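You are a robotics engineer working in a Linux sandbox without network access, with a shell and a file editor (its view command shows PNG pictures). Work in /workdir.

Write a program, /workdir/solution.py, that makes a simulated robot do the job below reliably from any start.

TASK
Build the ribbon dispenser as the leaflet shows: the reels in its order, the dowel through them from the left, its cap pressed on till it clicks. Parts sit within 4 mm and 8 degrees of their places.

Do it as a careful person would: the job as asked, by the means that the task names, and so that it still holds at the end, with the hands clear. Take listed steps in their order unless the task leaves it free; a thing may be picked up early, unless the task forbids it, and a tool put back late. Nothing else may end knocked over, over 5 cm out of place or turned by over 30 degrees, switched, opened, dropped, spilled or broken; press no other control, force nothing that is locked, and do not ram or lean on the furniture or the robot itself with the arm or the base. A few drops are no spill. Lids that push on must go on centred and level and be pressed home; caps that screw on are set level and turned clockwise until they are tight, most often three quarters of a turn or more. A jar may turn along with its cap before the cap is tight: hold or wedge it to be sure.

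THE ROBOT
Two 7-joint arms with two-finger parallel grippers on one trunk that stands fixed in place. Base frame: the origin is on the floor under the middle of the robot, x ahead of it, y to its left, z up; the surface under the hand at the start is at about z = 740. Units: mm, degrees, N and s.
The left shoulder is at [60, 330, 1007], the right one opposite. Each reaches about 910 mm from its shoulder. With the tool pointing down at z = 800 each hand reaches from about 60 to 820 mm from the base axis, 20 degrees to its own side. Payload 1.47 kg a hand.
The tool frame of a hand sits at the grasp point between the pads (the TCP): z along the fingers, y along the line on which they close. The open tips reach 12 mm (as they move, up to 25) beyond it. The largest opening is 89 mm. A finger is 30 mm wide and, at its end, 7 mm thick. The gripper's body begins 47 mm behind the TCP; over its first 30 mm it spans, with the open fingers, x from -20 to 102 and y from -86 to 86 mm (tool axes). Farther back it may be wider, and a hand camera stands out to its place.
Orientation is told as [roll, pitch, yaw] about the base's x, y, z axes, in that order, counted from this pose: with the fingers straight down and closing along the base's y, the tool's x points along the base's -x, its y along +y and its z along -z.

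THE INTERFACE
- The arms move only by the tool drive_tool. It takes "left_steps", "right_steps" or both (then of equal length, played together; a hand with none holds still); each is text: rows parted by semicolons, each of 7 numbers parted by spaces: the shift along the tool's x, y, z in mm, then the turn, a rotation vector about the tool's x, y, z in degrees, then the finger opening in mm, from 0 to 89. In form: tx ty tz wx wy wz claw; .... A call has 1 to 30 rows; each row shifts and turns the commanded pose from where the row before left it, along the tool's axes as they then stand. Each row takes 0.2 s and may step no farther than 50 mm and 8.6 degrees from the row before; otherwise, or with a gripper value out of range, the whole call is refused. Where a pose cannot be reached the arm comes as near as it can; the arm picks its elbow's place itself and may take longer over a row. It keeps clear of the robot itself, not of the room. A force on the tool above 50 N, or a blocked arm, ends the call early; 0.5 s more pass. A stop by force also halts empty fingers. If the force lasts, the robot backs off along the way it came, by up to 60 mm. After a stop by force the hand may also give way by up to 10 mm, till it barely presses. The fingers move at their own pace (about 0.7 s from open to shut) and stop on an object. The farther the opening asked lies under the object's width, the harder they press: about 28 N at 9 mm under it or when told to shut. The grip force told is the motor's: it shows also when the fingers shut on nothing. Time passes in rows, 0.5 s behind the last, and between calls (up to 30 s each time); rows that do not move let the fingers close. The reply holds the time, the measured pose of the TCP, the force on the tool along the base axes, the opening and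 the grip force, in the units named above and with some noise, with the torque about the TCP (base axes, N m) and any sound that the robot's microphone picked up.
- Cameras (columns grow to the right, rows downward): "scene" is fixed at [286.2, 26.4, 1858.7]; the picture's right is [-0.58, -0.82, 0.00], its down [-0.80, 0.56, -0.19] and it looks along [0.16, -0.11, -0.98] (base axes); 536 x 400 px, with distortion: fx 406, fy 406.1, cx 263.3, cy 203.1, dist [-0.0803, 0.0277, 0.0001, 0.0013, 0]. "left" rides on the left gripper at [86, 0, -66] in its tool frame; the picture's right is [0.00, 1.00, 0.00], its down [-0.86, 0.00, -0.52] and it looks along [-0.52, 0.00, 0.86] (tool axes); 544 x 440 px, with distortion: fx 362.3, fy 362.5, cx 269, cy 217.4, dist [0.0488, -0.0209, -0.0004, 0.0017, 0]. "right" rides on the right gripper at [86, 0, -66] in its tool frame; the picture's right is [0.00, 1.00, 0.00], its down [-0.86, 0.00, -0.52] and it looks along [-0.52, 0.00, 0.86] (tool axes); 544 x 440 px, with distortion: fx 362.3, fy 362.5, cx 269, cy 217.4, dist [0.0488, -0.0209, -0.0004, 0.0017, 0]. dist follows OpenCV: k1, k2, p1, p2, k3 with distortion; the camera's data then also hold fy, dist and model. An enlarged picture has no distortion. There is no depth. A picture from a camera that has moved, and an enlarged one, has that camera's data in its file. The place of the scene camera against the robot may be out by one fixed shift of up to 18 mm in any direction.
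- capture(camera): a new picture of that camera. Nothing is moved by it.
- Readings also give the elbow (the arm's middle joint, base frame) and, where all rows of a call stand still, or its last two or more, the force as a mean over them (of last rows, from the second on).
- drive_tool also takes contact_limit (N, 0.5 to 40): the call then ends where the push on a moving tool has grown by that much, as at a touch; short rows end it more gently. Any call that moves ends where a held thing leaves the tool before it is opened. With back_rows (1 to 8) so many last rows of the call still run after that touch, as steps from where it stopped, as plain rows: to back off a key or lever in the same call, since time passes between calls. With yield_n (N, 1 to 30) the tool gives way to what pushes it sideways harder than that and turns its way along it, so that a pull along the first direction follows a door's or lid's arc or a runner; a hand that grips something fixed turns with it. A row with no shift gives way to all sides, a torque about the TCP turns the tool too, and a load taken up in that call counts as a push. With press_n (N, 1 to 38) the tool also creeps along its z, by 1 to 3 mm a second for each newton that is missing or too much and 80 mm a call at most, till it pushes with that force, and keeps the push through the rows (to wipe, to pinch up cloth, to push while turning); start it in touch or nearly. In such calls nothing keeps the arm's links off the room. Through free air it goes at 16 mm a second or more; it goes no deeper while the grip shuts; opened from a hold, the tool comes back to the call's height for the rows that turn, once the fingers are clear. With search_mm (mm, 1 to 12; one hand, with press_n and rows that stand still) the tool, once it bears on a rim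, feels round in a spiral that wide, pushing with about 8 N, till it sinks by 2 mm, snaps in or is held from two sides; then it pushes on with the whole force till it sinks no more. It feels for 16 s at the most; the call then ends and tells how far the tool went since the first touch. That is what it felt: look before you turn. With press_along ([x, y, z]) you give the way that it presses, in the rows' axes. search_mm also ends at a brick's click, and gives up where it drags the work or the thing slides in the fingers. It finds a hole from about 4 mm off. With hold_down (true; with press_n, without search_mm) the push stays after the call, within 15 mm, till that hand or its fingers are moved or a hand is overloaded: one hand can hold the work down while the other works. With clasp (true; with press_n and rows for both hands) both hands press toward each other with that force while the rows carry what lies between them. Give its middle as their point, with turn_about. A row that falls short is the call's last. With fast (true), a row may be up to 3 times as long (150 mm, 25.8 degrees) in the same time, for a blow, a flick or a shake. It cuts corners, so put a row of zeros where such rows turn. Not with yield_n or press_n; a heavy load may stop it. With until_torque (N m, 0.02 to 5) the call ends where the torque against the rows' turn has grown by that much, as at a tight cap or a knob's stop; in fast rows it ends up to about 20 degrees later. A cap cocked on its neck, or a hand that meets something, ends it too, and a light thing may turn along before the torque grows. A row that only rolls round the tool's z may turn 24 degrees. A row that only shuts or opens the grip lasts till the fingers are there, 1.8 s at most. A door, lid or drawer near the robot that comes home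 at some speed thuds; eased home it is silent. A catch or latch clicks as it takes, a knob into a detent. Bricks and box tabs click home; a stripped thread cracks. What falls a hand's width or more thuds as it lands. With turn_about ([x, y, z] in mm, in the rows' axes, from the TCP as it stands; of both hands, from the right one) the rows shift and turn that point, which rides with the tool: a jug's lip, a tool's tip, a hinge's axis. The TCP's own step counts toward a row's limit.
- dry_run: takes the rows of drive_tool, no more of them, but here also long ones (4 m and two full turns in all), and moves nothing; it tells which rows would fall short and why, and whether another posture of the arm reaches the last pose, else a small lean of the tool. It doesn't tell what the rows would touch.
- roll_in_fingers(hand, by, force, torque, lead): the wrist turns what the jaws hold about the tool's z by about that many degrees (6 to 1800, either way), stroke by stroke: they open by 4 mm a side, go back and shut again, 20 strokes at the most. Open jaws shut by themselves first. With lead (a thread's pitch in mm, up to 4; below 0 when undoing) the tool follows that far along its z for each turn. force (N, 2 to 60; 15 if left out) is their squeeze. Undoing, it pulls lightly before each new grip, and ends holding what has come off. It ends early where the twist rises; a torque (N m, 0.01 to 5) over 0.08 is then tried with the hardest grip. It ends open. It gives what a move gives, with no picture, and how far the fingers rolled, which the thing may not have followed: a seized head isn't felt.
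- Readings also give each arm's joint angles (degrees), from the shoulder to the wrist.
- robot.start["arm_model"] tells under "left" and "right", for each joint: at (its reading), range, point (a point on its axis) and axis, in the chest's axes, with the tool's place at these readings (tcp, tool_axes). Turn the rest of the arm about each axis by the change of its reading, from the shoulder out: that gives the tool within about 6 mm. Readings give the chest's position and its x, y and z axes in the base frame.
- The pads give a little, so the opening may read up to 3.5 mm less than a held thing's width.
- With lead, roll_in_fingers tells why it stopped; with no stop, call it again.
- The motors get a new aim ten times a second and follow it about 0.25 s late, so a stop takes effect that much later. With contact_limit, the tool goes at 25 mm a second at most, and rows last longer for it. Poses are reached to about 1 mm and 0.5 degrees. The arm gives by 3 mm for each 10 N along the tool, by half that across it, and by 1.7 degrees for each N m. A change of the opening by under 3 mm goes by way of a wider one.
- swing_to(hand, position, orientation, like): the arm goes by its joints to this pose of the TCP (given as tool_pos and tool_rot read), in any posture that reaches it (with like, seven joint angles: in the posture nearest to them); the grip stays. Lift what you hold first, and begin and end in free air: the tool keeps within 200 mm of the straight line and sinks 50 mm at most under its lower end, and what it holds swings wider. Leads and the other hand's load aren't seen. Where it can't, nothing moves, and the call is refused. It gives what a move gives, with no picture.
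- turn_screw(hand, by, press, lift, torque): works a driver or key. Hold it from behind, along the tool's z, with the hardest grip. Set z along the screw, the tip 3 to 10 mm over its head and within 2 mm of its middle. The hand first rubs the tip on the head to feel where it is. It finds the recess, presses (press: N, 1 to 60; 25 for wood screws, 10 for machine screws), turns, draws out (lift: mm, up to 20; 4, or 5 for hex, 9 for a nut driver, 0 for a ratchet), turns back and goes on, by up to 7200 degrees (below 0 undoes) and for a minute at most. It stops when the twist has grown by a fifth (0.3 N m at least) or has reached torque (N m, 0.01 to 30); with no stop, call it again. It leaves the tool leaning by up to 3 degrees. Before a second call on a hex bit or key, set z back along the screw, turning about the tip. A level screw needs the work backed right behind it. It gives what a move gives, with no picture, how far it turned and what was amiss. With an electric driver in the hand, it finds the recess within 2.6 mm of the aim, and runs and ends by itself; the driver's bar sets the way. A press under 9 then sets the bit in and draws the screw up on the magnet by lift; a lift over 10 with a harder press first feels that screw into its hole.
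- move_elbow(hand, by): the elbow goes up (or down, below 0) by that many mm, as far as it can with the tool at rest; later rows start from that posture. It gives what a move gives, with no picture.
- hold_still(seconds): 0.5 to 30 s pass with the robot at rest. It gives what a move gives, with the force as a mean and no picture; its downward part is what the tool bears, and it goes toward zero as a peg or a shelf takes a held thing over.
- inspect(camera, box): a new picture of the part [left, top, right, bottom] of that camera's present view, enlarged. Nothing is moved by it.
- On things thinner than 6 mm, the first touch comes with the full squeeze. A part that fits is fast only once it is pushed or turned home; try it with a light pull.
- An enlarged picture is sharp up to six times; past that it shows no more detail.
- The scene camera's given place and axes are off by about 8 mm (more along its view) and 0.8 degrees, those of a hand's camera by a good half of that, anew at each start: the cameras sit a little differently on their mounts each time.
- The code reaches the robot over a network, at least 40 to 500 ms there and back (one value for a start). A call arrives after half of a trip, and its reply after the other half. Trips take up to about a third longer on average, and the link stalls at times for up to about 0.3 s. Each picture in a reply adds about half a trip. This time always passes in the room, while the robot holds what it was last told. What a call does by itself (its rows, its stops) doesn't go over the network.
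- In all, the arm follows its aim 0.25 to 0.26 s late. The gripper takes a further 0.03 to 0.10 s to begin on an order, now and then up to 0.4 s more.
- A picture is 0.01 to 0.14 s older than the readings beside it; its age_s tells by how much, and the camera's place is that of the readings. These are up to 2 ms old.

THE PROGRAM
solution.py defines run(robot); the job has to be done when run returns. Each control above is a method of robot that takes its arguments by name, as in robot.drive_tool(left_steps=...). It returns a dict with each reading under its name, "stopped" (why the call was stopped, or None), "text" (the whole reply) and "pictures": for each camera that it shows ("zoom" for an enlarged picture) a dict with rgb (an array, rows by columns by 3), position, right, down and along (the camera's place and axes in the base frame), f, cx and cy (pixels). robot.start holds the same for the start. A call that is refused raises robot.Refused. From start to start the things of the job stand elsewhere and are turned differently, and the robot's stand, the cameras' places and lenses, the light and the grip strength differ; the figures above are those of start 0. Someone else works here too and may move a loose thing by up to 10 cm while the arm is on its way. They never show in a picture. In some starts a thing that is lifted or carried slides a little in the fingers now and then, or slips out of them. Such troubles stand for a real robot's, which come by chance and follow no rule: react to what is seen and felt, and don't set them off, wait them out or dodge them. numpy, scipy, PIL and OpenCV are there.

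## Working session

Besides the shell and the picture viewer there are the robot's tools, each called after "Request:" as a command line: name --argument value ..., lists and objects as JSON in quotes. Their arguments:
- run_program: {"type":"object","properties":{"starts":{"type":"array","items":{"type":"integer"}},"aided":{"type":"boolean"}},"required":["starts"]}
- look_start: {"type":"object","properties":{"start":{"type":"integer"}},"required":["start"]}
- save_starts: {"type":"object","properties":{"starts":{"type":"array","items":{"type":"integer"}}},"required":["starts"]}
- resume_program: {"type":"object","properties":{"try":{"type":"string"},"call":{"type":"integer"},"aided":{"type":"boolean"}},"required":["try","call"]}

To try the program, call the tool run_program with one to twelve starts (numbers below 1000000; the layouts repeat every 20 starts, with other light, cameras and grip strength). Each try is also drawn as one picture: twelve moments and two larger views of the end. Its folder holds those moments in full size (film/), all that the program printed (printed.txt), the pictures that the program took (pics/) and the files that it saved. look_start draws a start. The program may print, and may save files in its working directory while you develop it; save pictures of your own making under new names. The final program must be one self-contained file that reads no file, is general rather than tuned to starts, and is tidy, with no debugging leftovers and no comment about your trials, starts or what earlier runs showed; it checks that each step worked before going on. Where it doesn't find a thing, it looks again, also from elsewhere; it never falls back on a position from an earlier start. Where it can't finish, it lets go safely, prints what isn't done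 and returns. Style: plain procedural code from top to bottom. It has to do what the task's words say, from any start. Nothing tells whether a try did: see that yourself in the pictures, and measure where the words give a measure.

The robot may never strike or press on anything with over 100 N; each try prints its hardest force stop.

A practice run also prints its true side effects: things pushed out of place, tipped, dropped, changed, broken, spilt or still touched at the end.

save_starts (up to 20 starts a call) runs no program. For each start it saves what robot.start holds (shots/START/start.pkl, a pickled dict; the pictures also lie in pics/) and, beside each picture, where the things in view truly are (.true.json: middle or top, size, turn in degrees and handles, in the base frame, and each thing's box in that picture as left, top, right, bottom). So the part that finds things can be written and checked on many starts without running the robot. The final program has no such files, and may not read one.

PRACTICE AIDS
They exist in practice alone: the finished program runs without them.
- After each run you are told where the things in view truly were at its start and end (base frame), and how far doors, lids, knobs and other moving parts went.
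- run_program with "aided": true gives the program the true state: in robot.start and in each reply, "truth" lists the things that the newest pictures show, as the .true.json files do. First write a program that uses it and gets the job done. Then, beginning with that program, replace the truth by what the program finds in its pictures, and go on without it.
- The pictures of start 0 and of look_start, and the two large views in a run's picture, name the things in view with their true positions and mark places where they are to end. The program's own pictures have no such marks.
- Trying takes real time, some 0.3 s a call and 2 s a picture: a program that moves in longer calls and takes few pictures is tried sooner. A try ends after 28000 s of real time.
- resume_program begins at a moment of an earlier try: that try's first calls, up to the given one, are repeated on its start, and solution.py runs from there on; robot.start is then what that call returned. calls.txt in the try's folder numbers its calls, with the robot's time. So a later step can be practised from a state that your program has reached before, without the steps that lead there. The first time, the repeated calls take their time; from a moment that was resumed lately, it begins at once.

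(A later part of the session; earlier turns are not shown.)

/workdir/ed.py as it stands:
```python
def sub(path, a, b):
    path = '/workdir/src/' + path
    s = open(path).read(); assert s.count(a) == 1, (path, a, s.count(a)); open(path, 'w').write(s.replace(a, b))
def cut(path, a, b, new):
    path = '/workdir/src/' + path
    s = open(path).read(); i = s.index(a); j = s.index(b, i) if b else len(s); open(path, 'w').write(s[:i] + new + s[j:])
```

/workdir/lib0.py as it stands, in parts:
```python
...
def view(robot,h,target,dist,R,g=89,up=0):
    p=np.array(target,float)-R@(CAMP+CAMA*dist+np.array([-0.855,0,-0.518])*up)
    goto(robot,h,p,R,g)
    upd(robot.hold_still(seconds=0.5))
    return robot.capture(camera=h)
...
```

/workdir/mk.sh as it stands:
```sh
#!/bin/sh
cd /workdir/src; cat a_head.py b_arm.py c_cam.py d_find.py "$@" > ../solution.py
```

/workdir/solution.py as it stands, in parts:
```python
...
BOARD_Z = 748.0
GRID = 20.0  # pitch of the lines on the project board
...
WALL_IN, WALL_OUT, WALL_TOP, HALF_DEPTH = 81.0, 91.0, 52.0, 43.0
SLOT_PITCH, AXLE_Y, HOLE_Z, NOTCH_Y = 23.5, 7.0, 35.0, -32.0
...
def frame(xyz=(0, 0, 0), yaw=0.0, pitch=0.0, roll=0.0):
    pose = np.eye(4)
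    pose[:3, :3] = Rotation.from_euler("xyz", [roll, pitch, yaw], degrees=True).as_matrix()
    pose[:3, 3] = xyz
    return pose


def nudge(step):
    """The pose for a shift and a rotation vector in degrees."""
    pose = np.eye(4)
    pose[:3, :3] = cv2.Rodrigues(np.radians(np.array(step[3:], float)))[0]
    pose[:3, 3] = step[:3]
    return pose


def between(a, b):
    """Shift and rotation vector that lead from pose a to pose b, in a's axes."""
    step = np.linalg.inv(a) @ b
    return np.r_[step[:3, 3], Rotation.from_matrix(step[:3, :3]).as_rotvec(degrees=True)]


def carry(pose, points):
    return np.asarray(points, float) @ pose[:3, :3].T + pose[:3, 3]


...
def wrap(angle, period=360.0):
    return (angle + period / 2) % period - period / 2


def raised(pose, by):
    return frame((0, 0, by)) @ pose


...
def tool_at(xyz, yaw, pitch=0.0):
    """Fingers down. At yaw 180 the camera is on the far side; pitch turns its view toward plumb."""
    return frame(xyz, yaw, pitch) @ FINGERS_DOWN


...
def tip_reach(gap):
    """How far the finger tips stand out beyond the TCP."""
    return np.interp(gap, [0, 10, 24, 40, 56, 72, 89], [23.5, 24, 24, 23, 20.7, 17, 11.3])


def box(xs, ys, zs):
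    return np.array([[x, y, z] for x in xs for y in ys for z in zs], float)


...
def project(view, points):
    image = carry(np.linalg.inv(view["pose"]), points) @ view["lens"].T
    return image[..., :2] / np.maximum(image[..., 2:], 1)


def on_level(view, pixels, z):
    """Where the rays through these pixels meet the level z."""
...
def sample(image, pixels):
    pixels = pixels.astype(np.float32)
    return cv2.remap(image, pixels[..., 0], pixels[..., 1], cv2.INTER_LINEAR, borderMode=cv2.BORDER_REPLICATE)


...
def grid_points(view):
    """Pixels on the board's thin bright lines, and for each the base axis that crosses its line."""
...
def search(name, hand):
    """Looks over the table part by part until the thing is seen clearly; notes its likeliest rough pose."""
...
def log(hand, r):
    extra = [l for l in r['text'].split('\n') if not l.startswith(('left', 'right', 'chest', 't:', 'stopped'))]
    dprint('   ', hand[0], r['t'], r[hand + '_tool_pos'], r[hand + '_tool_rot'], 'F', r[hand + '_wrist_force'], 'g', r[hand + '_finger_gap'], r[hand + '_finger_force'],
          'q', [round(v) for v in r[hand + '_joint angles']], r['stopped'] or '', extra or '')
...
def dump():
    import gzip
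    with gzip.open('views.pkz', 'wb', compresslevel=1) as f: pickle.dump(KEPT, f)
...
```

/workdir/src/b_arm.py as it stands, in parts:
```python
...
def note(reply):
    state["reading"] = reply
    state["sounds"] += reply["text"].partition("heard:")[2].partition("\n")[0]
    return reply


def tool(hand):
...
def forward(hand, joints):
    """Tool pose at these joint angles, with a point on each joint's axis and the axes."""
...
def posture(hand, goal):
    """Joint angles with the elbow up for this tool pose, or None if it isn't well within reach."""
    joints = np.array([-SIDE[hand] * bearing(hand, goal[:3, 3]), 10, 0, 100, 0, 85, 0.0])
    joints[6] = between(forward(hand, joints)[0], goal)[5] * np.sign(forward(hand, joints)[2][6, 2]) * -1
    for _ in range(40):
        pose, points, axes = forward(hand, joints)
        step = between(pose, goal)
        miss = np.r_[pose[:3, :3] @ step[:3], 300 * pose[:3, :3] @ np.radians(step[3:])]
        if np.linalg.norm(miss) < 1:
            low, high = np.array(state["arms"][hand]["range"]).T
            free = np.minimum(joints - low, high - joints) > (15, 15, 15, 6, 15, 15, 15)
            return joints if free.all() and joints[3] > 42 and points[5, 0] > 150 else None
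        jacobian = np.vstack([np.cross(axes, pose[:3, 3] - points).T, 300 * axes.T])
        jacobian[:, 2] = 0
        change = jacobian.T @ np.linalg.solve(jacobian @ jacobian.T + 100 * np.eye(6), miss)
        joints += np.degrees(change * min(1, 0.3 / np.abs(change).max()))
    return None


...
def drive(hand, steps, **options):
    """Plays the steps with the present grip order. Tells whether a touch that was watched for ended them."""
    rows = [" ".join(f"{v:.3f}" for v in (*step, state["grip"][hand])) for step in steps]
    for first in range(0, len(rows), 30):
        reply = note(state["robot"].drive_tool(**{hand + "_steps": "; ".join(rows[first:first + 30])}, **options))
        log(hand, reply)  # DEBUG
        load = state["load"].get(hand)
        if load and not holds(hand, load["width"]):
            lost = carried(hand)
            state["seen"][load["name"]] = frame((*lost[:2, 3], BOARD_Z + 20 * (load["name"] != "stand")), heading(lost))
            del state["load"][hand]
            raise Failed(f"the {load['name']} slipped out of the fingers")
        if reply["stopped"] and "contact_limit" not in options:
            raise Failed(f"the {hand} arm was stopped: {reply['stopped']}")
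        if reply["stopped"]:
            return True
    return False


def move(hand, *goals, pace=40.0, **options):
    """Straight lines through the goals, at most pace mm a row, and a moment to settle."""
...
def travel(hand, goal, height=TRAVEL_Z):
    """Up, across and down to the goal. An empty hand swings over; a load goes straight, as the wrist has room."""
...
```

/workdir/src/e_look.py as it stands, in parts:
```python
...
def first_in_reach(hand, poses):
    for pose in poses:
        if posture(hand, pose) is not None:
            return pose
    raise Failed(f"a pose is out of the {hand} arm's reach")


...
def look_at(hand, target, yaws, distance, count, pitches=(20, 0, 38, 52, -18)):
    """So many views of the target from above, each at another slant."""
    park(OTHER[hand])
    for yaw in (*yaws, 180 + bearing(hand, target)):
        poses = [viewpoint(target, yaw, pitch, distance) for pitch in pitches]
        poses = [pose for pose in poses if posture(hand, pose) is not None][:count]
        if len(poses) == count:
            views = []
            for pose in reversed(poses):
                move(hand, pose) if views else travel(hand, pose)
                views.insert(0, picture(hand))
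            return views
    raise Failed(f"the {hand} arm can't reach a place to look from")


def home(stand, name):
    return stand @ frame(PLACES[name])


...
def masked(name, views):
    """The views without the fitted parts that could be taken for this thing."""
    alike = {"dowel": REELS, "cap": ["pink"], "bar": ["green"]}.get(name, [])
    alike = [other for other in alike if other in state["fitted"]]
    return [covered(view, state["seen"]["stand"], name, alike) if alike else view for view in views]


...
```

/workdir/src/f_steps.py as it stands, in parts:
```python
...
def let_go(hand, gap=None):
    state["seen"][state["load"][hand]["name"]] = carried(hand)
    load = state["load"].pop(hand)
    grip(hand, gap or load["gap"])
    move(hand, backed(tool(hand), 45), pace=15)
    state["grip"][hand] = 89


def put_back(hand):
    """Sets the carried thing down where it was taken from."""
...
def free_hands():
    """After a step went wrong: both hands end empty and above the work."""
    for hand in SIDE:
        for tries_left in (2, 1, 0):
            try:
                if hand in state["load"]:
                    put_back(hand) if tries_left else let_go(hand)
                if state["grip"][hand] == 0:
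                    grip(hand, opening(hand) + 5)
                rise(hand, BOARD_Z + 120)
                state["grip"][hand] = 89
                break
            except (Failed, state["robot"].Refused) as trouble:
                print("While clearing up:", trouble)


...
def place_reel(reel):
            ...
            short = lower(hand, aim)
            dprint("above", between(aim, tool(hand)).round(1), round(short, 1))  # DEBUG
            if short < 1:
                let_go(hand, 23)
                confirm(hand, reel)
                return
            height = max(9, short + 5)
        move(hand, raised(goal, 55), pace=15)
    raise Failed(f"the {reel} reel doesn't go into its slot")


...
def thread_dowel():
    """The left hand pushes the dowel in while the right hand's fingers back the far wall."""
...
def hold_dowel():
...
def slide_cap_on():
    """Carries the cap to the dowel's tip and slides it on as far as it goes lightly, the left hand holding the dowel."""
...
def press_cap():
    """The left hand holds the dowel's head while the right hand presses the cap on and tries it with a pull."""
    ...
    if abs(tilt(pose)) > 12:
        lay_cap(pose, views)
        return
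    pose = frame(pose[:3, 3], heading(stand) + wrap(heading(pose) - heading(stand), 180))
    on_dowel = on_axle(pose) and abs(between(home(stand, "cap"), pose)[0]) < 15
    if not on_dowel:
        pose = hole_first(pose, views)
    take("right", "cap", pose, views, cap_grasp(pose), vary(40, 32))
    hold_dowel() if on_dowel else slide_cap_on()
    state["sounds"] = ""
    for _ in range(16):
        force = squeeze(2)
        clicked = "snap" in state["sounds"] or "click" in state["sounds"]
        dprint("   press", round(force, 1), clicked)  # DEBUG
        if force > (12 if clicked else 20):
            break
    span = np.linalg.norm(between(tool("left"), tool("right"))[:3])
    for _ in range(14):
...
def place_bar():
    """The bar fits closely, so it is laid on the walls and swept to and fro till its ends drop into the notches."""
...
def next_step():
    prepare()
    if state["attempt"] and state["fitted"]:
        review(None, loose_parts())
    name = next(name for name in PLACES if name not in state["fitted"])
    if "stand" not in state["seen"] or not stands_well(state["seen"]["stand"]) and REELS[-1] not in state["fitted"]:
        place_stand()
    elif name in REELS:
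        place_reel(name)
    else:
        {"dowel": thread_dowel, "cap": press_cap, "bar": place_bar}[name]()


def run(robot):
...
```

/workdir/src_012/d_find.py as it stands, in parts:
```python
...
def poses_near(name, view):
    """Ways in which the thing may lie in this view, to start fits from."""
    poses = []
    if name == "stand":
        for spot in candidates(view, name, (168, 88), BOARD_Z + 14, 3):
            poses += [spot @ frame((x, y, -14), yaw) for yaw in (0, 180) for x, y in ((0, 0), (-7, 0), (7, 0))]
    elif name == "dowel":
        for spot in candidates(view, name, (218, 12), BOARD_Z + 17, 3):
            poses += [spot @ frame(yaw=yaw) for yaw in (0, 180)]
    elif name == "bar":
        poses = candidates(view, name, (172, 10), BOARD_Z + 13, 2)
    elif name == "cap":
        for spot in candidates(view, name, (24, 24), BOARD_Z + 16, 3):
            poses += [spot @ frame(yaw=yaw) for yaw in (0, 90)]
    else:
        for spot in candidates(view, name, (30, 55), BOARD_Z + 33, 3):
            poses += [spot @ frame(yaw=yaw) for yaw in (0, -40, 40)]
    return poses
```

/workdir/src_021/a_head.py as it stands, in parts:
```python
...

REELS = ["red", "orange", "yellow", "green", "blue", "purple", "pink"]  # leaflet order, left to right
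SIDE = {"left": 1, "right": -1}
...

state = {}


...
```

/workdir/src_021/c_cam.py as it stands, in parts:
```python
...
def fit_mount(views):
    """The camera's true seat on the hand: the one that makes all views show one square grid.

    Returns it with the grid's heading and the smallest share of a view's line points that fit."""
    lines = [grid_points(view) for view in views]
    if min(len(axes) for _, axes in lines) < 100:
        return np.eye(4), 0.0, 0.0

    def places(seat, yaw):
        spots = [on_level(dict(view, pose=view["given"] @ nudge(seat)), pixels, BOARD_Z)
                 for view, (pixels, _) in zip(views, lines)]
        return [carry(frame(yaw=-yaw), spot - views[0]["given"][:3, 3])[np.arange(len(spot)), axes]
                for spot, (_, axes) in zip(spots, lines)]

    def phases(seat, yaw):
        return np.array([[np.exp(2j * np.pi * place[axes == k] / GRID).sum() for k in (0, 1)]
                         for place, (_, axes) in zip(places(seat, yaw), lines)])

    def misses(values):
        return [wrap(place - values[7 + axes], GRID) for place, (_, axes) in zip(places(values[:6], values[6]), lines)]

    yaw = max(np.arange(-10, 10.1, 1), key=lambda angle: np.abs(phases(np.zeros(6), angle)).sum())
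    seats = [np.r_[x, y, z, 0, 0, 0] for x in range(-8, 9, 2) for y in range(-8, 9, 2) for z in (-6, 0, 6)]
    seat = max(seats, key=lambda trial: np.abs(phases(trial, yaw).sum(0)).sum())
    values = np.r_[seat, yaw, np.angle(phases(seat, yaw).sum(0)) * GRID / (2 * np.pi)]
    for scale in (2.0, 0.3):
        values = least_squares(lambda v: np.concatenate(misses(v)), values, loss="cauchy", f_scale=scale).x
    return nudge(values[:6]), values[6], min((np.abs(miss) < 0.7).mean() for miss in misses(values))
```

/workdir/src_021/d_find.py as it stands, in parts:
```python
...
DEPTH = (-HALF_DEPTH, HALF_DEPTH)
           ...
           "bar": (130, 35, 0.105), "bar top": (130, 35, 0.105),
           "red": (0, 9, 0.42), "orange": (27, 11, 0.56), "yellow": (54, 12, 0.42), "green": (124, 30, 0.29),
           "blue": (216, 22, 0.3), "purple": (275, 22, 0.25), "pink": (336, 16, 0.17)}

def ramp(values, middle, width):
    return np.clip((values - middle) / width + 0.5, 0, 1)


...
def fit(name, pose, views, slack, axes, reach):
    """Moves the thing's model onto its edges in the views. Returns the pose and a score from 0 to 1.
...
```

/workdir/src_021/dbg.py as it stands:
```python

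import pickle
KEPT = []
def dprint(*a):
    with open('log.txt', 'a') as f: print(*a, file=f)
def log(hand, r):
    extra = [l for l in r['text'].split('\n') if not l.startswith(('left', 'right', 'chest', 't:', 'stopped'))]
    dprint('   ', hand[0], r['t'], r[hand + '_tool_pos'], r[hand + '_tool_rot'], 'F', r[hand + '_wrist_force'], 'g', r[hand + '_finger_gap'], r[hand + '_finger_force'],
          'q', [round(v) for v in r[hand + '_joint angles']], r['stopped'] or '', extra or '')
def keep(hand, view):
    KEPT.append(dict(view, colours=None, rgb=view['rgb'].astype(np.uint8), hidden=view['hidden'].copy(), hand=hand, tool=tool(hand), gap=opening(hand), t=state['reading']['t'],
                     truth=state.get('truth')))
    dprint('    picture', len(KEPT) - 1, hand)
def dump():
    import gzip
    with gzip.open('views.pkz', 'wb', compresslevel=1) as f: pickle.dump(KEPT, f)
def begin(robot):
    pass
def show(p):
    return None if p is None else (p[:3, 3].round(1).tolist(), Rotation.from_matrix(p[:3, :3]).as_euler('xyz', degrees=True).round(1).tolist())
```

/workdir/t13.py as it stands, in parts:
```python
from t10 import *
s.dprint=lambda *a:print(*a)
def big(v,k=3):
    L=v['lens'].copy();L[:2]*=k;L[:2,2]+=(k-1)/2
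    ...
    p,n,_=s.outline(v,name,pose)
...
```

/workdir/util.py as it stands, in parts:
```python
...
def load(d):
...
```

View /workdir/pics/a.png

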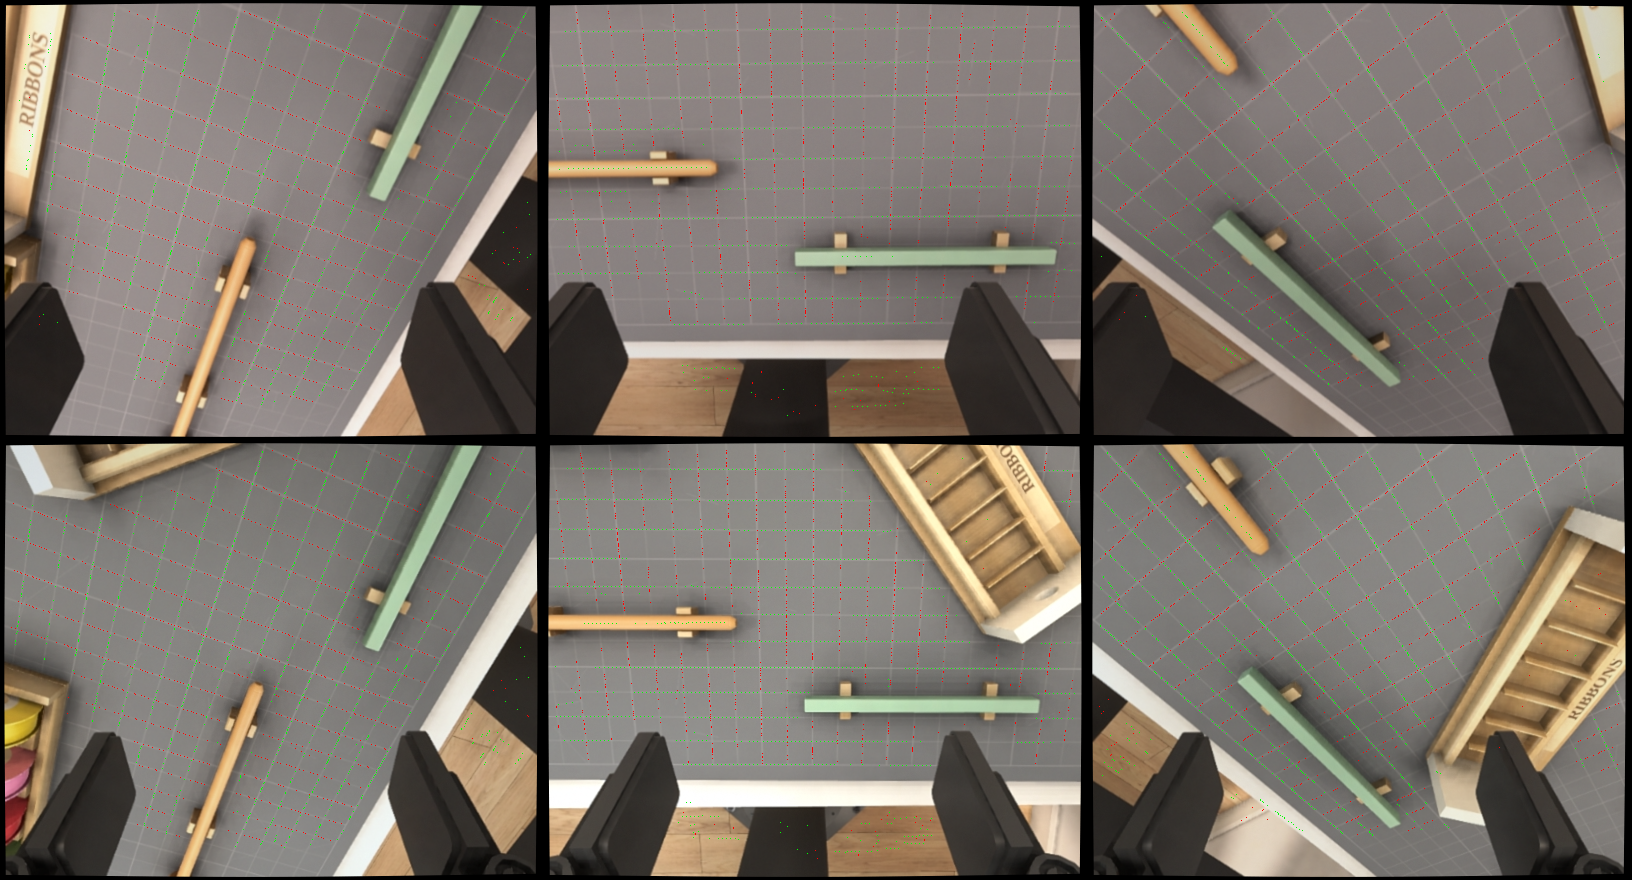

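```bash
cd /workdir; cat > t36.py <<'E'
from t20 import *
import os,pickle,time
cases=[]
for d in sorted(os.listdir('runs')):
    if not os.path.exists(f'runs/{d}/views.pkz') or d<'012': continue
    L=open(f'runs/{d}/log.txt').read().split('\n')
    idx=[i for i,l in enumerate(L) if l.startswith('mount')][:3]
    if not idx: continue
    V=load(d)
    for i in idx:
        pics=[int(l.split()[1]) for l in L[:i] if l.strip().startswith('picture')][-3:]
        cases.append(dict(run=d,views=[dict(V[k],rgb=V[k]['rgb'].astype(np.uint8),truth=None) for k in pics],line=L[i]))
pickle.dump(cases,open('mountcases.pk','wb'))
print(len(cases))
M=np.array([[float(x) for x in re.search(r'\[(.*?)\]',c['line'])[1].split()]+[float(x) for x in c['line'].split()[-2:]] for c in cases])
G=M[M[:,7]>0.5]; np.set_printoptions(precision=2,suppress=True)
print(G.std(0),G.min(0),G.max(0),sep='\n')
E
python t36.py; cat > t37.py <<'E'
from t20 import *
import pickle
from scipy.optimize import least_squares
from solution import *
np.set_printoptions(precision=2,suppress=True)
rng=np.random.default_rng(0)
for c in pickle.load(open('mountcases.pk','rb')):
    if float(c['line'].split()[-1])>0.5: continue
    views=[dict(v,rgb=v['rgb'].astype(np.float32)) for v in c['views']]
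    lines=[grid_points(v) for v in views]; lines=[(p[::4],a[::4]) for p,a in lines]
    def places(seat, yaw):
        spots = [on_level(dict(view, pose=view["given"] @ nudge(seat)), pixels, BOARD_Z) for view, (pixels, _) in zip(views, lines)]
        return [carry(frame(yaw=-yaw), spot - views[0]["given"][:3, 3])[np.arange(len(spot)), axes] for spot, (_, axes) in zip(spots, lines)]
    def phases(seat, yaw):
        return np.array([[np.exp(2j * np.pi * place[axes == k] / GRID).sum() for k in (0, 1)] for place, (_, axes) in zip(places(seat, yaw), lines)])
    def misses(values):
        return [wrap(place - values[7 + axes], GRID) for place, (_, axes) in zip(places(values[:6], values[6]), lines)]
    best=(0,None)
    for t in range(40):
        seat=rng.normal(size=6)*(7,7,7,1,1,1);yaw=rng.normal()
        values = np.r_[seat, yaw, np.angle(phases(seat, yaw).sum(0)) * GRID / (2 * np.pi)]
        for scale in (2.0, 0.3):
            values = least_squares(lambda v: np.concatenate(misses(v)), values, loss="cauchy", f_scale=scale,max_nfev=30).x
        sh=min((np.abs(miss) < 0.7).mean() for miss in misses(values))
        if sh>best[0]: best=(sh,values)
        if sh>0.7: break
    print(c['run'],t,best,views[0]['lens'][0],(np.linalg.inv(views[0]['tool'])@views[0]['given'])[:3,3])
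E
python t37.py
```

```text
108
[2.57 2.66 4.95 0.3  0.32 0.42 0.6  0.04]
[ -5.23  -6.04 -11.66  -0.67  -0.64  -1.02  -1.24   0.79]
[ 7.04  6.02 10.68  0.65  1.15  0.87  1.52  0.96]
023_start29 8 (np.float64(0.9007832898172323), array([ 7.55,  5.43, 15.24, -0.32, -0.02,  0.16,  0.39, -7.12,  3.14])) [362.3   0.  269. ] [ 87.23   0.2  -65.81]
023_start29 1 (np.float64(0.8647214854111406), array([ 7.1 ,  5.64, 15.3 , -0.3 ,  0.22, -0.3 ,  0.91, -8.14,  2.71])) [362.3   0.  269. ] [ 87.41   0.31 -66.06]
023_start29 5 (np.float64(0.9002375296912114), array([ 7.19,  5.28, 15.27, -0.34,  0.17, -0.3 ,  0.91,  1.03, -6.86])) [362.3   0.  269. ] [ 86.97   0.1  -66.16]
023_start36 2 (np.float64(0.9033018867924528), array([  2.9 ,  -0.38, -14.11,   0.5 ,   0.  ,   0.27,  -0.65,  -4.95,
        -2.53])) [362.3   0.  269. ] [ 84.74   0.65 -63.55]
023_start36 0 (np.float64(0.8969072164948454), array([  2.58,  -0.92, -14.14,   0.39,   0.11,   0.1 ,  -0.45,  -5.52,
        -2.57])) [362.3   0.  269. ] [ 84.42   0.52 -63.43]
023_start36 1 (np.float64(0.8964705882352941), array([  3.01,  -0.7 , -14.07,   0.44,  -0.05,   0.46,  -0.83,   4.82,
       -11.52])) [362.3   0.  269. ] [ 84.4    0.42 -63.61]
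```

```bash
cd /workdir; python - <<'E'
from ed import *
cut('c_cam.py','    yaw = max(np.arange(-10, 10.1, 1)',None,'''    # Heading and depth show in each view by itself; the shift across the view shows in how the views agree.
    trials = [(np.r_[0, 0, z, 0, 0, 0], yaw) for z in range(-30, 31, 3) for yaw in range(-10, 11)]
    depth, yaw = max(trials, key=lambda trial: np.abs(phases(*trial)).sum())
    seats = [depth + (x, y, 0, 0, 0, 0) for x in range(-16, 17, 2) for y in range(-16, 17, 2)]
    seats.sort(key=lambda seat: np.linalg.norm(seat[:2]) - np.abs(phases(seat, yaw).sum(0)).sum() / 100)
    best = (np.eye(4), 0.0, 0.0)
    for seat in seats[:12]:
        values = np.r_[seat, yaw, np.angle(phases(seat, yaw).sum(0)) * GRID / (2 * np.pi)]
        for scale in (2.0, 0.3):
            values = least_squares(lambda v: np.concatenate(misses(v)), values, loss="cauchy", f_scale=scale).x
        share = min((np.abs(miss) < 0.7).mean() for miss in misses(values))
        best = max(best, (nudge(values[:6]), values[6], share), key=lambda result: result[2])
        if share > 0.75:
            break
    return best
''')
E
./mk.sh e_look.py dbg.py f_steps.py z_wrap.py; cat > t38.py <<'E'
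from t20 import *
import pickle,time,sys
from solution import *
np.set_printoptions(precision=2,suppress=True)
rng=np.random.default_rng(int(sys.argv[1]))
T=[];bad=0
for c in pickle.load(open('mountcases.pk','rb'))[int(sys.argv[1])%2::2]:
    views=[dict(v,rgb=v['rgb'].astype(np.float32),pose=v['given']) for v in c['views']]
    t=time.process_time(); m,yaw,sh=fit_mount(views); T.append(time.process_time()-t)
    old=np.array([float(x) for x in re.search(r'\[(.*?)\]',c['line'])[1].split()])
    if sh<0.75 or np.abs(between(np.eye(4),m)-old).max()>0.5: print('base',c['run'],between(np.eye(4),m),round(sh,2),c['line'])
    for k in range(3):
        e=rng.normal(size=6)*(5,5,9,.6,.6,.6)
        vs=[dict(v,given=v['given']@m@np.linalg.inv(nudge(e))) for v in views]
        for v in vs: v['pose']=v['given']
        t=time.process_time(); m2,y2,s2=fit_mount(vs); T.append(time.process_time()-t)
        err=between(nudge(e),m2)
        if np.abs(err).max()>0.7 or s2<0.7: bad+=1; print('  off',c['run'],e,err,round(s2,2))
print(bad,len(T),np.percentile(T,[50,90,100]))
E
export OMP_NUM_THREADS=1 OPENBLAS_NUM_THREADS=1; python t38.py 0 > o0.txt & python t38.py 1 > o1.txt; wait; cat o0.txt o1.txt
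```

```text
  off 012_start12 [ 7.92  6.6   5.7  -1.32  0.03  0.41] [-6.44 -9.81 -3.97  0.05 -2.53  5.85] 0.17
  off 014_start18 [-1.91 12.76 -2.92 -0.73  0.12 -0.02] [ 16.47 -21.4   -7.93  -0.15  -3.65   9.39] 0.22
  off 014_start19 [-4.15 11.73 -6.34 -0.27 -0.64 -0.21] [ 19.21 -20.59  -7.34  -0.23  -3.75   9.7 ] 0.26
  off 014_start3 [13.78  5.21 -7.03 -0.8  -0.59 -0.01] [-30.64  -5.6   -1.51  -0.33   2.51  -5.33] 0.15
  off 016_start14 [-6.88  9.99  8.52 -0.23 -0.49 -0.58] [ 22.09 -18.94  -6.64  -0.26  -4.48  11.24] 0.32
base 023_start29 [ 7.56  5.43 15.25 -0.32 -0.02  0.14] 0.89 mount left [ 0.33 -3.32 11.22 -0.21 -2.56  5.62] -5.61 0.13
base 023_start29 [ 7.13  5.27 15.28 -0.34  0.19 -0.32] 0.91 mount left [ 1.56 -3.33 10.16 -0.31 -2.72  4.54] -4.66 0.17
base 023_start36 [  2.56  -0.98 -14.17   0.38   0.12   0.05] 0.9 mount left [ 3.05  8.96 -8.42  0.34 -4.17  7.57] -9.01 0.13
  off 023_start39 [-14.64  -2.66  -2.44  -0.28  -0.95  -0.15] [27.94 10.35  3.09  0.37 -2.24  5.03] 0.24
6 216 [1.04 1.38 9.98]
  off 012_start10 [10.59 -5.56 -3.4   1.23  0.39  0.4 ] [-6.7   7.53  4.51 -0.11 -2.39  4.11] 0.15
  off 012_start4 [  7.62  -7.62 -22.2    0.37   1.53  -0.6 ] [-22.89   3.73   0.74   0.07  -0.31   0.41] 0.34
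  off 022_start26 [-17.74  -9.99  -4.79   0.17  -0.35  -0.53] [24.01 15.34  6.05  0.17 -2.1   4.68] 0.29
base 023_start29 [ 7.03  5.68 15.28 -0.29  0.23 -0.27] 0.86 mount left [-0.56 -3.35 11.73 -0.22 -2.37  5.85] -5.78 0.18
base 023_start36 [  2.9   -0.41 -14.12   0.49   0.     0.26] 0.9 mount left [ 1.93  9.87 -9.75  0.37 -4.8  11.71] -13.07 0.13
base 023_start36 [  3.02  -0.71 -14.08   0.43  -0.05   0.42] 0.9 mount left [  2.48   9.77 -10.18   0.41  -5.02  12.51] -13.86 0.15
  off 023_start36 [-3.89 11.13  3.11 -0.36 -0.21 -0.3 ] [ 16.94 -20.89  -7.08  -0.2   -3.13   8.02] 0.29
4 216 [1.08 1.35 5.88]
```

```bash
cd /workdir; python - <<'E'
from ed import *
sub('c_cam.py','''    for seat in seats[:12]:
''','''    while seats and best[2] < 0.7:
        seat = seats[0]
        seats = [other for other in seats if np.linalg.norm(other - seat) > 6]
''')
sub('c_cam.py','''        if share > 0.75:
            break
''','')
E
./mk.sh e_look.py dbg.py f_steps.py z_wrap.py; export OMP_NUM_THREADS=1 OPENBLAS_NUM_THREADS=1; python t38.py 0 > o0.txt & python t38.py 1 > o1.txt; wait; cat o0.txt o1.txt | grep -v "^base 023"
```

```text
0 216 [1.12 1.4  2.84]
0 216 [1.06 1.38 3.27]
```

```bash
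cd /workdir; grep -E "TROUBLE|REFUSED|heard: (pop|thud)" runs/023*/log.txt | grep -v calibrated | cut -c1-200; grep seated runs/023_start33/log.txt | tail -14; echo; for p in "^again" "^held" "^seated" "^find .* hint" "^board"; do echo "$p"; cat runs/02[1-3]*/log.txt | grep -E "$p" | grep -oE "^[a-z ]+ [01]\.[0-9]+" | awk '{print $NF, $0}' | sort -n | head -12 | cut -d' ' -f2- | tr '\n' ';'; echo; done
```

```text
runs/023_start31/log.txt:TROUBLE 418.8 the pink slipped out of the fingers
runs/023_start34/log.txt:TROUBLE 412.2 the blue slipped out of the fingers
runs/023_start38/log.txt:TROUBLE 446.6 the dowel slipped out of the fingers
seated red 0.97 [ 0.1  1.7  0.5  0.   1.3 -1.3]
seated orange 0.9 [ 0.9  1.8 -0.2 -0.  -0.  -0.1]
seated yellow 0.8 [-1.   2.2 -0.1  0.   2.6 -0.8]
seated green 0.98 [ 0.1  1.9  0.4  0.  -0.2 -1.1]
seated blue 0.94 [ 1.7  1.8  0.2 -0.  -2.1  0.9]
seated purple 0.93 [-0.   1.9  0.2 -0.   0.4  0.7]
seated pink 0.88 [-0.1  1.9  0.1  0.   0.2  1.5]
seated dowel 1.0 [-3.2  0.2 -0.   0.   0.  -0. ]
seated dowel 1.0 [-3.3  0.  -0.   0.   0.   0. ]
seated cap 1.0 [-0.5  0.2 -0.   0.   0.   0. ]
seated bar -0.0 [-3.6 -0.9  2.2  0.   2.4  1.7]
seated bar 0.99 [-0.9  0.4  0.7 -0.   0.1  0.1]

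^again
again cap 0.65;again cap 0.67;again cap 0.67;again cap 0.69;again cap 0.72;again green 0.75;again green 0.77;again purple 0.79;again green 0.81;again green 0.84;again blue 0.86;again green 0.86;
^held
held cap 0.25;held cap 0.26;held cap 0.29;held cap 0.33;held cap 0.33;held cap 0.34;held yellow 0.61;held bar 0.64;held bar 0.68;held bar 0.69;held red 0.69;held pink 0.7;
^seated
seated bar 0.0;seated bar 0.0;seated bar 0.0;seated bar 0.0;seated bar 0.0;seated bar 0.0;seated bar 0.0;seated bar 0.0;seated bar 0.02;seated bar 0.04;seated pink 0.69;seated pink 0.72;
^find .* hint
find green hint 0.81;find stand hint 0.81;find green hint 0.82;find orange hint 0.82;find stand hint 0.82;find stand hint 0.82;find stand hint 0.82;find stand hint 0.83;find stand hint 0.83;find stand hint 0.83;find green hint 0.84;find green hint 0.84;
^board
board 0.5;board 0.5;board 0.5;board 0.5;board 0.51;board 0.56;board 0.56;board 0.62;board 0.62;board 0.62;board 0.64;board 0.64;
```

View /workdir/runs/023_start33/film.png

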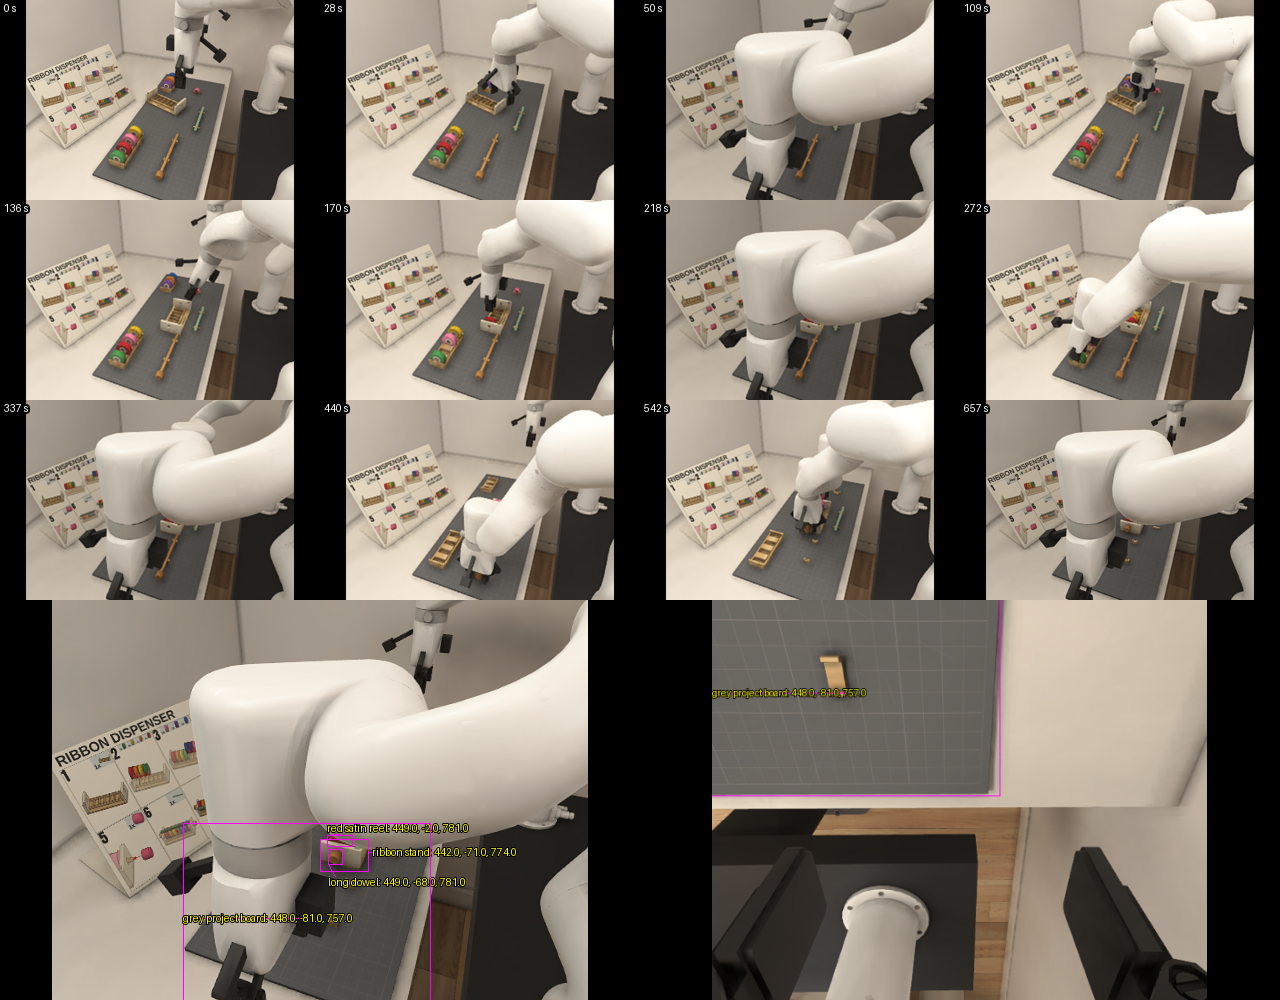

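```bash
cd /workdir; cat mk.sh; python - <<'E'
from ed import *
sub('a_head.py','REELS = ["red", "orange", "yellow", "green", "blue", "purple", "pink"]  # leaflet order, left to right',
 '# In the leaflet\'s order, from left to right.\nREELS = ["red reel", "orange reel", "yellow reel", "green reel", "blue reel", "purple reel", "pink reel"]')
sub('d_find.py','''           "red": (0, 9, 0.42), "orange": (27, 11, 0.56), "yellow": (54, 12, 0.42), "green": (124, 30, 0.29),
           "blue": (216, 22, 0.3), "purple": (275, 22, 0.25), "pink": (336, 16, 0.17)}''','''           "red reel": (0, 9, 0.42), "orange reel": (27, 11, 0.56), "yellow reel": (54, 12, 0.42),
           "green reel": (124, 30, 0.29), "blue reel": (216, 22, 0.3), "purple reel": (275, 22, 0.25),
           "pink reel": (336, 16, 0.17)}''')
sub('e_look.py','"cap": ["pink"], "bar": ["green"]','"cap": ["pink reel"], "bar": ["green reel"]')
sub('f_steps.py','the {reel} reel doesn','the {reel} doesn')
sub('b_arm.py','''    state["sounds"] += reply["text"].partition("heard:")[2].partition("\\n")[0]
    return reply
''','''    state["sounds"] += reply["text"].partition("heard:")[2].partition("\\n")[0]
''')
sub('b_arm.py','''        reply = note(state["robot"].drive_tool(**{hand + "_steps": "; ".join(rows[first:first + 30])}, **options))
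''','''        reply = state["robot"].drive_tool(**{hand + "_steps": "; ".join(rows[first:first + 30])}, **options)
        note(reply)
''')
sub('b_arm.py','''    joints[6] = between(forward(hand, joints)[0], goal)[5] * np.sign(forward(hand, joints)[2][6, 2]) * -1
''','''    pose, _, axes = forward(hand, joints)
    joints[6] = -between(pose, goal)[5] * np.sign(axes[6, 2])
''')
sub('f_steps.py','''    hold_dowel() if on_dowel else slide_cap_on()
''','''    if on_dowel:
        hold_dowel()
    else:
        slide_cap_on()
''')
sub('f_steps.py','''                if hand in state["load"]:
                    put_back(hand) if tries_left else let_go(hand)
''','''                if hand in state["load"] and tries_left:
                    put_back(hand)
                elif hand in state["load"]:
                    let_go(hand)
''')
sub('e_look.py','''                move(hand, pose) if views else travel(hand, pose)
''','''                if views:
                    move(hand, pose)
                else:
                    travel(hand, pose)
''')
sub('f_steps.py','''    else:
        {"dowel": thread_dowel, "cap": press_cap, "bar": place_bar}[name]()
''','''    elif name == "dowel":
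        thread_dowel()
    elif name == "cap":
        press_cap()
    else:
        place_bar()
''')
sub('a_head.py','''state = {}
''','''# What is known during a run: the last reading and the sounds heard; each hand's grip order, camera mount and
# load; the board's pose; where things were last seen; the fitted parts; how often the present step went wrong.
state = {}
''')
E
cat > final.sh <<'E'
#!/bin/sh
./mk.sh e_look.py f_steps.py
python - <<'P'
import re
t=''.join(l for l in open('solution.py') if not l.rstrip().endswith('# DEBUG'))
t=re.sub(r'\n+(# -{20})',r'\n\n\n\1',t).rstrip()+'\n'
open('solution.py','w').write(t)
P
E
chmod +x final.sh; ./final.sh; python -c "import solution"; awk 'length>120{print FILENAME": "FNR": "length": "$0}' solution.py; wc -l solution.py; grep -nE "DEBUG|dprint|truth|open\(" solution.py
```

```text
#!/bin/sh
cd /workdir/src; cat a_head.py b_arm.py c_cam.py d_find.py "$@" > ../solution.py
solution.py: 426: 122:     "stand": {"solids": [box((-WALL_OUT, -WALL_IN), DEPTH, (0, WALL_TOP)), box((WALL_IN, WALL_OUT), DEPTH, (0, WALL_TOP)),
solution.py: 428: 123:     "dowel": {"solids": [HEAD, turned((-89, 5), (104, 5), (109, 2.5))], "marks": [(-99, -8, 0), (-99, 8, 0), (100, 0, 0)]},
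solution.py: 467: 122:     like = ramp(-np.abs(wrap(hue - middle)), -spread, 0.5 * spread) * ramp(saturation, least, 0.1) * ramp(value, 0.4, 0.2)
solution.py: 549: 122:                 slopes.append(np.array([((project(view, carry(t, points)) - pixels) * normals).sum(1) for t in trials]).T)
solution.py: 844: 124:     pose, score = fit({"dowel": "dowel head", "bar": "bar top"}.get(name, name), home(stand, name), views, slack, stand, 14)
solution.py: 860: 122:     _, saturation, value = np.concatenate([sample(view["colours"][0], project(view, spots)[None])[0] for view in views]).T
solution.py: 1083: 129:         goal = first_in_reach(hand, (raised(tool_at(place[:3, 3], yaw, pitch), rest / np.cos(np.radians(pitch))) @ frame(-centre)
solution.py: 1155: 132:         backing = first_in_reach("right", (stand @ tool_at((WALL_OUT + 17.5, AXLE_Y, 22 + tip_reach(40)), yaw) for yaw in (180, 0)))
solution.py: 1220: 121:     """Carries the cap to the dowel's tip and slides it on as far as it goes lightly, the left hand holding the dowel."""
solution.py: 1344: 121:         over = first_in_reach(hand, (stand @ tool_at((0, NOTCH_Y, WALL_TOP + 0.8 + tip_reach(10)), yaw) for yaw in yaws))
1429 solution.py
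```

```bash
cd /workdir; python - <<'E'
from ed import *
sub('d_find.py','''    "stand": {"solids": [box((-WALL_OUT, -WALL_IN), DEPTH, (0, WALL_TOP)), box((WALL_IN, WALL_OUT), DEPTH, (0, WALL_TOP)),
''','''    "stand": {"solids": [box((-WALL_OUT, -WALL_IN), DEPTH, (0, WALL_TOP)),
                         box((WALL_IN, WALL_OUT), DEPTH, (0, WALL_TOP)),
''')
sub('d_find.py','''(109, 2.5))], "marks"''','''(109, 2.5))],
              "marks"''')
sub('d_find.py','''    like = ramp(-np.abs(wrap(hue - middle)), -spread, 0.5 * spread) * ramp(saturation, least, 0.1) * ramp(value, 0.4, 0.2)
    like = like.max(0)
''','''    like = ramp(-np.abs(wrap(hue - middle)), -spread, 0.5 * spread)
    like = (like * ramp(saturation, least, 0.1) * ramp(value, 0.4, 0.2)).max(0)
''')
sub('d_find.py','''                slopes.append(np.array([((project(view, carry(t, points)) - pixels) * normals).sum(1) for t in trials]).T)
''','''                shifts = np.array([project(view, carry(trial, points)) - pixels for trial in trials])
                slopes.append((shifts * normals).sum(2).T)
''')
sub('e_look.py','''    pose, score = fit({"dowel": "dowel head", "bar": "bar top"}.get(name, name), home(stand, name), views, slack, stand, 14)
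''','''    visible = {"dowel": "dowel head", "bar": "bar top"}.get(name, name)
    pose, score = fit(visible, home(stand, name), views, slack, stand, 14)
''')
sub('e_look.py','''    _, saturation, value = np.concatenate([sample(view["colours"][0], project(view, spots)[None])[0] for view in views]).T
''','''    colours = [sample(view["colours"][0], project(view, spots)[None])[0] for view in views]
    _, saturation, value = np.concatenate(colours).T
''')
sub('f_steps.py','''        goal = first_in_reach(hand, (raised(tool_at(place[:3, 3], yaw, pitch), rest / np.cos(np.radians(pitch))) @ frame(-centre)
                                     for yaw in yaws_across(hand, place) for pitch in (0, 15, 30)))
''','''        goals = (raised(tool_at(place[:3, 3], yaw, pitch), rest / np.cos(np.radians(pitch))) @ frame(-centre)
                 for yaw in yaws_across(hand, place) for pitch in (0, 15, 30))
        goal = first_in_reach(hand, goals)
''')
sub('f_steps.py','''        backing = first_in_reach("right", (stand @ tool_at((WALL_OUT + 17.5, AXLE_Y, 22 + tip_reach(40)), yaw) for yaw in (180, 0)))
''','''        beside = (WALL_OUT + 17.5, AXLE_Y, 22 + tip_reach(40))
        backing = first_in_reach("right", (stand @ tool_at(beside, yaw) for yaw in (180, 0)))
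''')
sub('f_steps.py','''    """Carries the cap to the dowel's tip and slides it on as far as it goes lightly, the left hand holding the dowel."""''',
'''    """Slides the cap onto the dowel's tip as far as it goes lightly, with the left hand holding the dowel."""''')
sub('f_steps.py','''        over = first_in_reach(hand, (stand @ tool_at((0, NOTCH_Y, WALL_TOP + 0.8 + tip_reach(10)), yaw) for yaw in yaws))
''','''        middle = (0, NOTCH_Y, WALL_TOP + 0.8 + tip_reach(10))
        over = first_in_reach(hand, (stand @ tool_at(middle, yaw) for yaw in yaws))
''')
E
./final.sh; python -c "import solution"; awk 'length>120{print FILENAME": "FNR": "length": "$0}' solution.py
python - <<'E'
import ast,builtins,re
src=open('solution.py').read(); T=ast.parse(src)
top={n.name for n in T.body if isinstance(n,(ast.FunctionDef,ast.ClassDef))}
for n in T.body:
    if isinstance(n,ast.Assign):
        for t in n.targets: top|={x.id for x in ast.walk(t) if isinstance(x,ast.Name)}
    if isinstance(n,(ast.Import,ast.ImportFrom)): top|={a.asname or a.name for a in n.names}
loads=[x.id for x in ast.walk(T) if isinstance(x,ast.Name) and isinstance(x.ctx,ast.Load)]
print('unused top',top-set(loads))
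for f in T.body:
    if isinstance(f,ast.FunctionDef):
        st={x.id for x in ast.walk(f) if isinstance(x,ast.Name) and isinstance(x.ctx,ast.Store)}|{x.arg for x in ast.walk(f) if isinstance(x,ast.arg)}|{x.name for x in ast.walk(f) if isinstance(x,(ast.FunctionDef,ast.ExceptHandler)) and x is not f and x.name}
        ld={x.id for x in ast.walk(f) if isinstance(x,ast.Name) and isinstance(x.ctx,ast.Load)}
        if st-ld-{'_'}: print('unused',f.name,st-ld-{'_'})
        if ld-st-top-set(dir(builtins)): print('undefined',f.name,ld-st-top-set(dir(builtins)))
        if st&top: print('shadow',f.name,st&top)
print([l for l in re.findall(r'#.*',src) if not l.startswith('# ---')])
E
sed -n 222,242p solution.py
```

```text
unused top {'run'}
["# In the leaflet's order, from left to right.", '# pitch of the lines on the project board', '# from the TCP to the middle of a reel that is held by its faces', "# in the stand's frame", "# What is known during a run: the last reading and the sounds heard; each hand's grip order, camera mount and", "# load; the board's pose; where things were last seen; the fitted parts; how often the present step went wrong.", '# Heading and depth show in each view by itself; the shift across the view shows in how the views agree.', '# For each thing: its convex solids, further edges, and marks near its ends that must show its colour.', "# Hue, the hue's spread and the least saturation.", '# a clipped channel may really be brighter', '# its pale green burns out to white in strong light', '# of the outline, to be in sight', '# from above its outline is nearly square, so it is also looked at from two sides', "# The fingers don't fit between two reels: they stop just over the neighbours and the reel slides home.", '# the high end, if it leans']

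def rise(hand, height):
    if tool(hand)[2, 3] < height - 5:
        move(hand, raised(tool(hand), height - tool(hand)[2, 3]), pace=20)


def swing(hand, goal):
    """Goes by the joints, high above the work, to a posture with the elbow up. Tells whether it could."""
    joints = posture(hand, goal)
    if joints is None:
        return False
    rise(hand, TRAVEL_Z)
    angles = Rotation.from_matrix((goal @ FINGERS_DOWN)[:3, :3]).as_euler("xyz", degrees=True)
    try:
        note(state["robot"].swing_to(hand=hand, position=goal[:3, 3].tolist(), orientation=angles.tolist(),
                                     like=joints.tolist()))
    except state["robot"].Refused:
        return False
    return True
```

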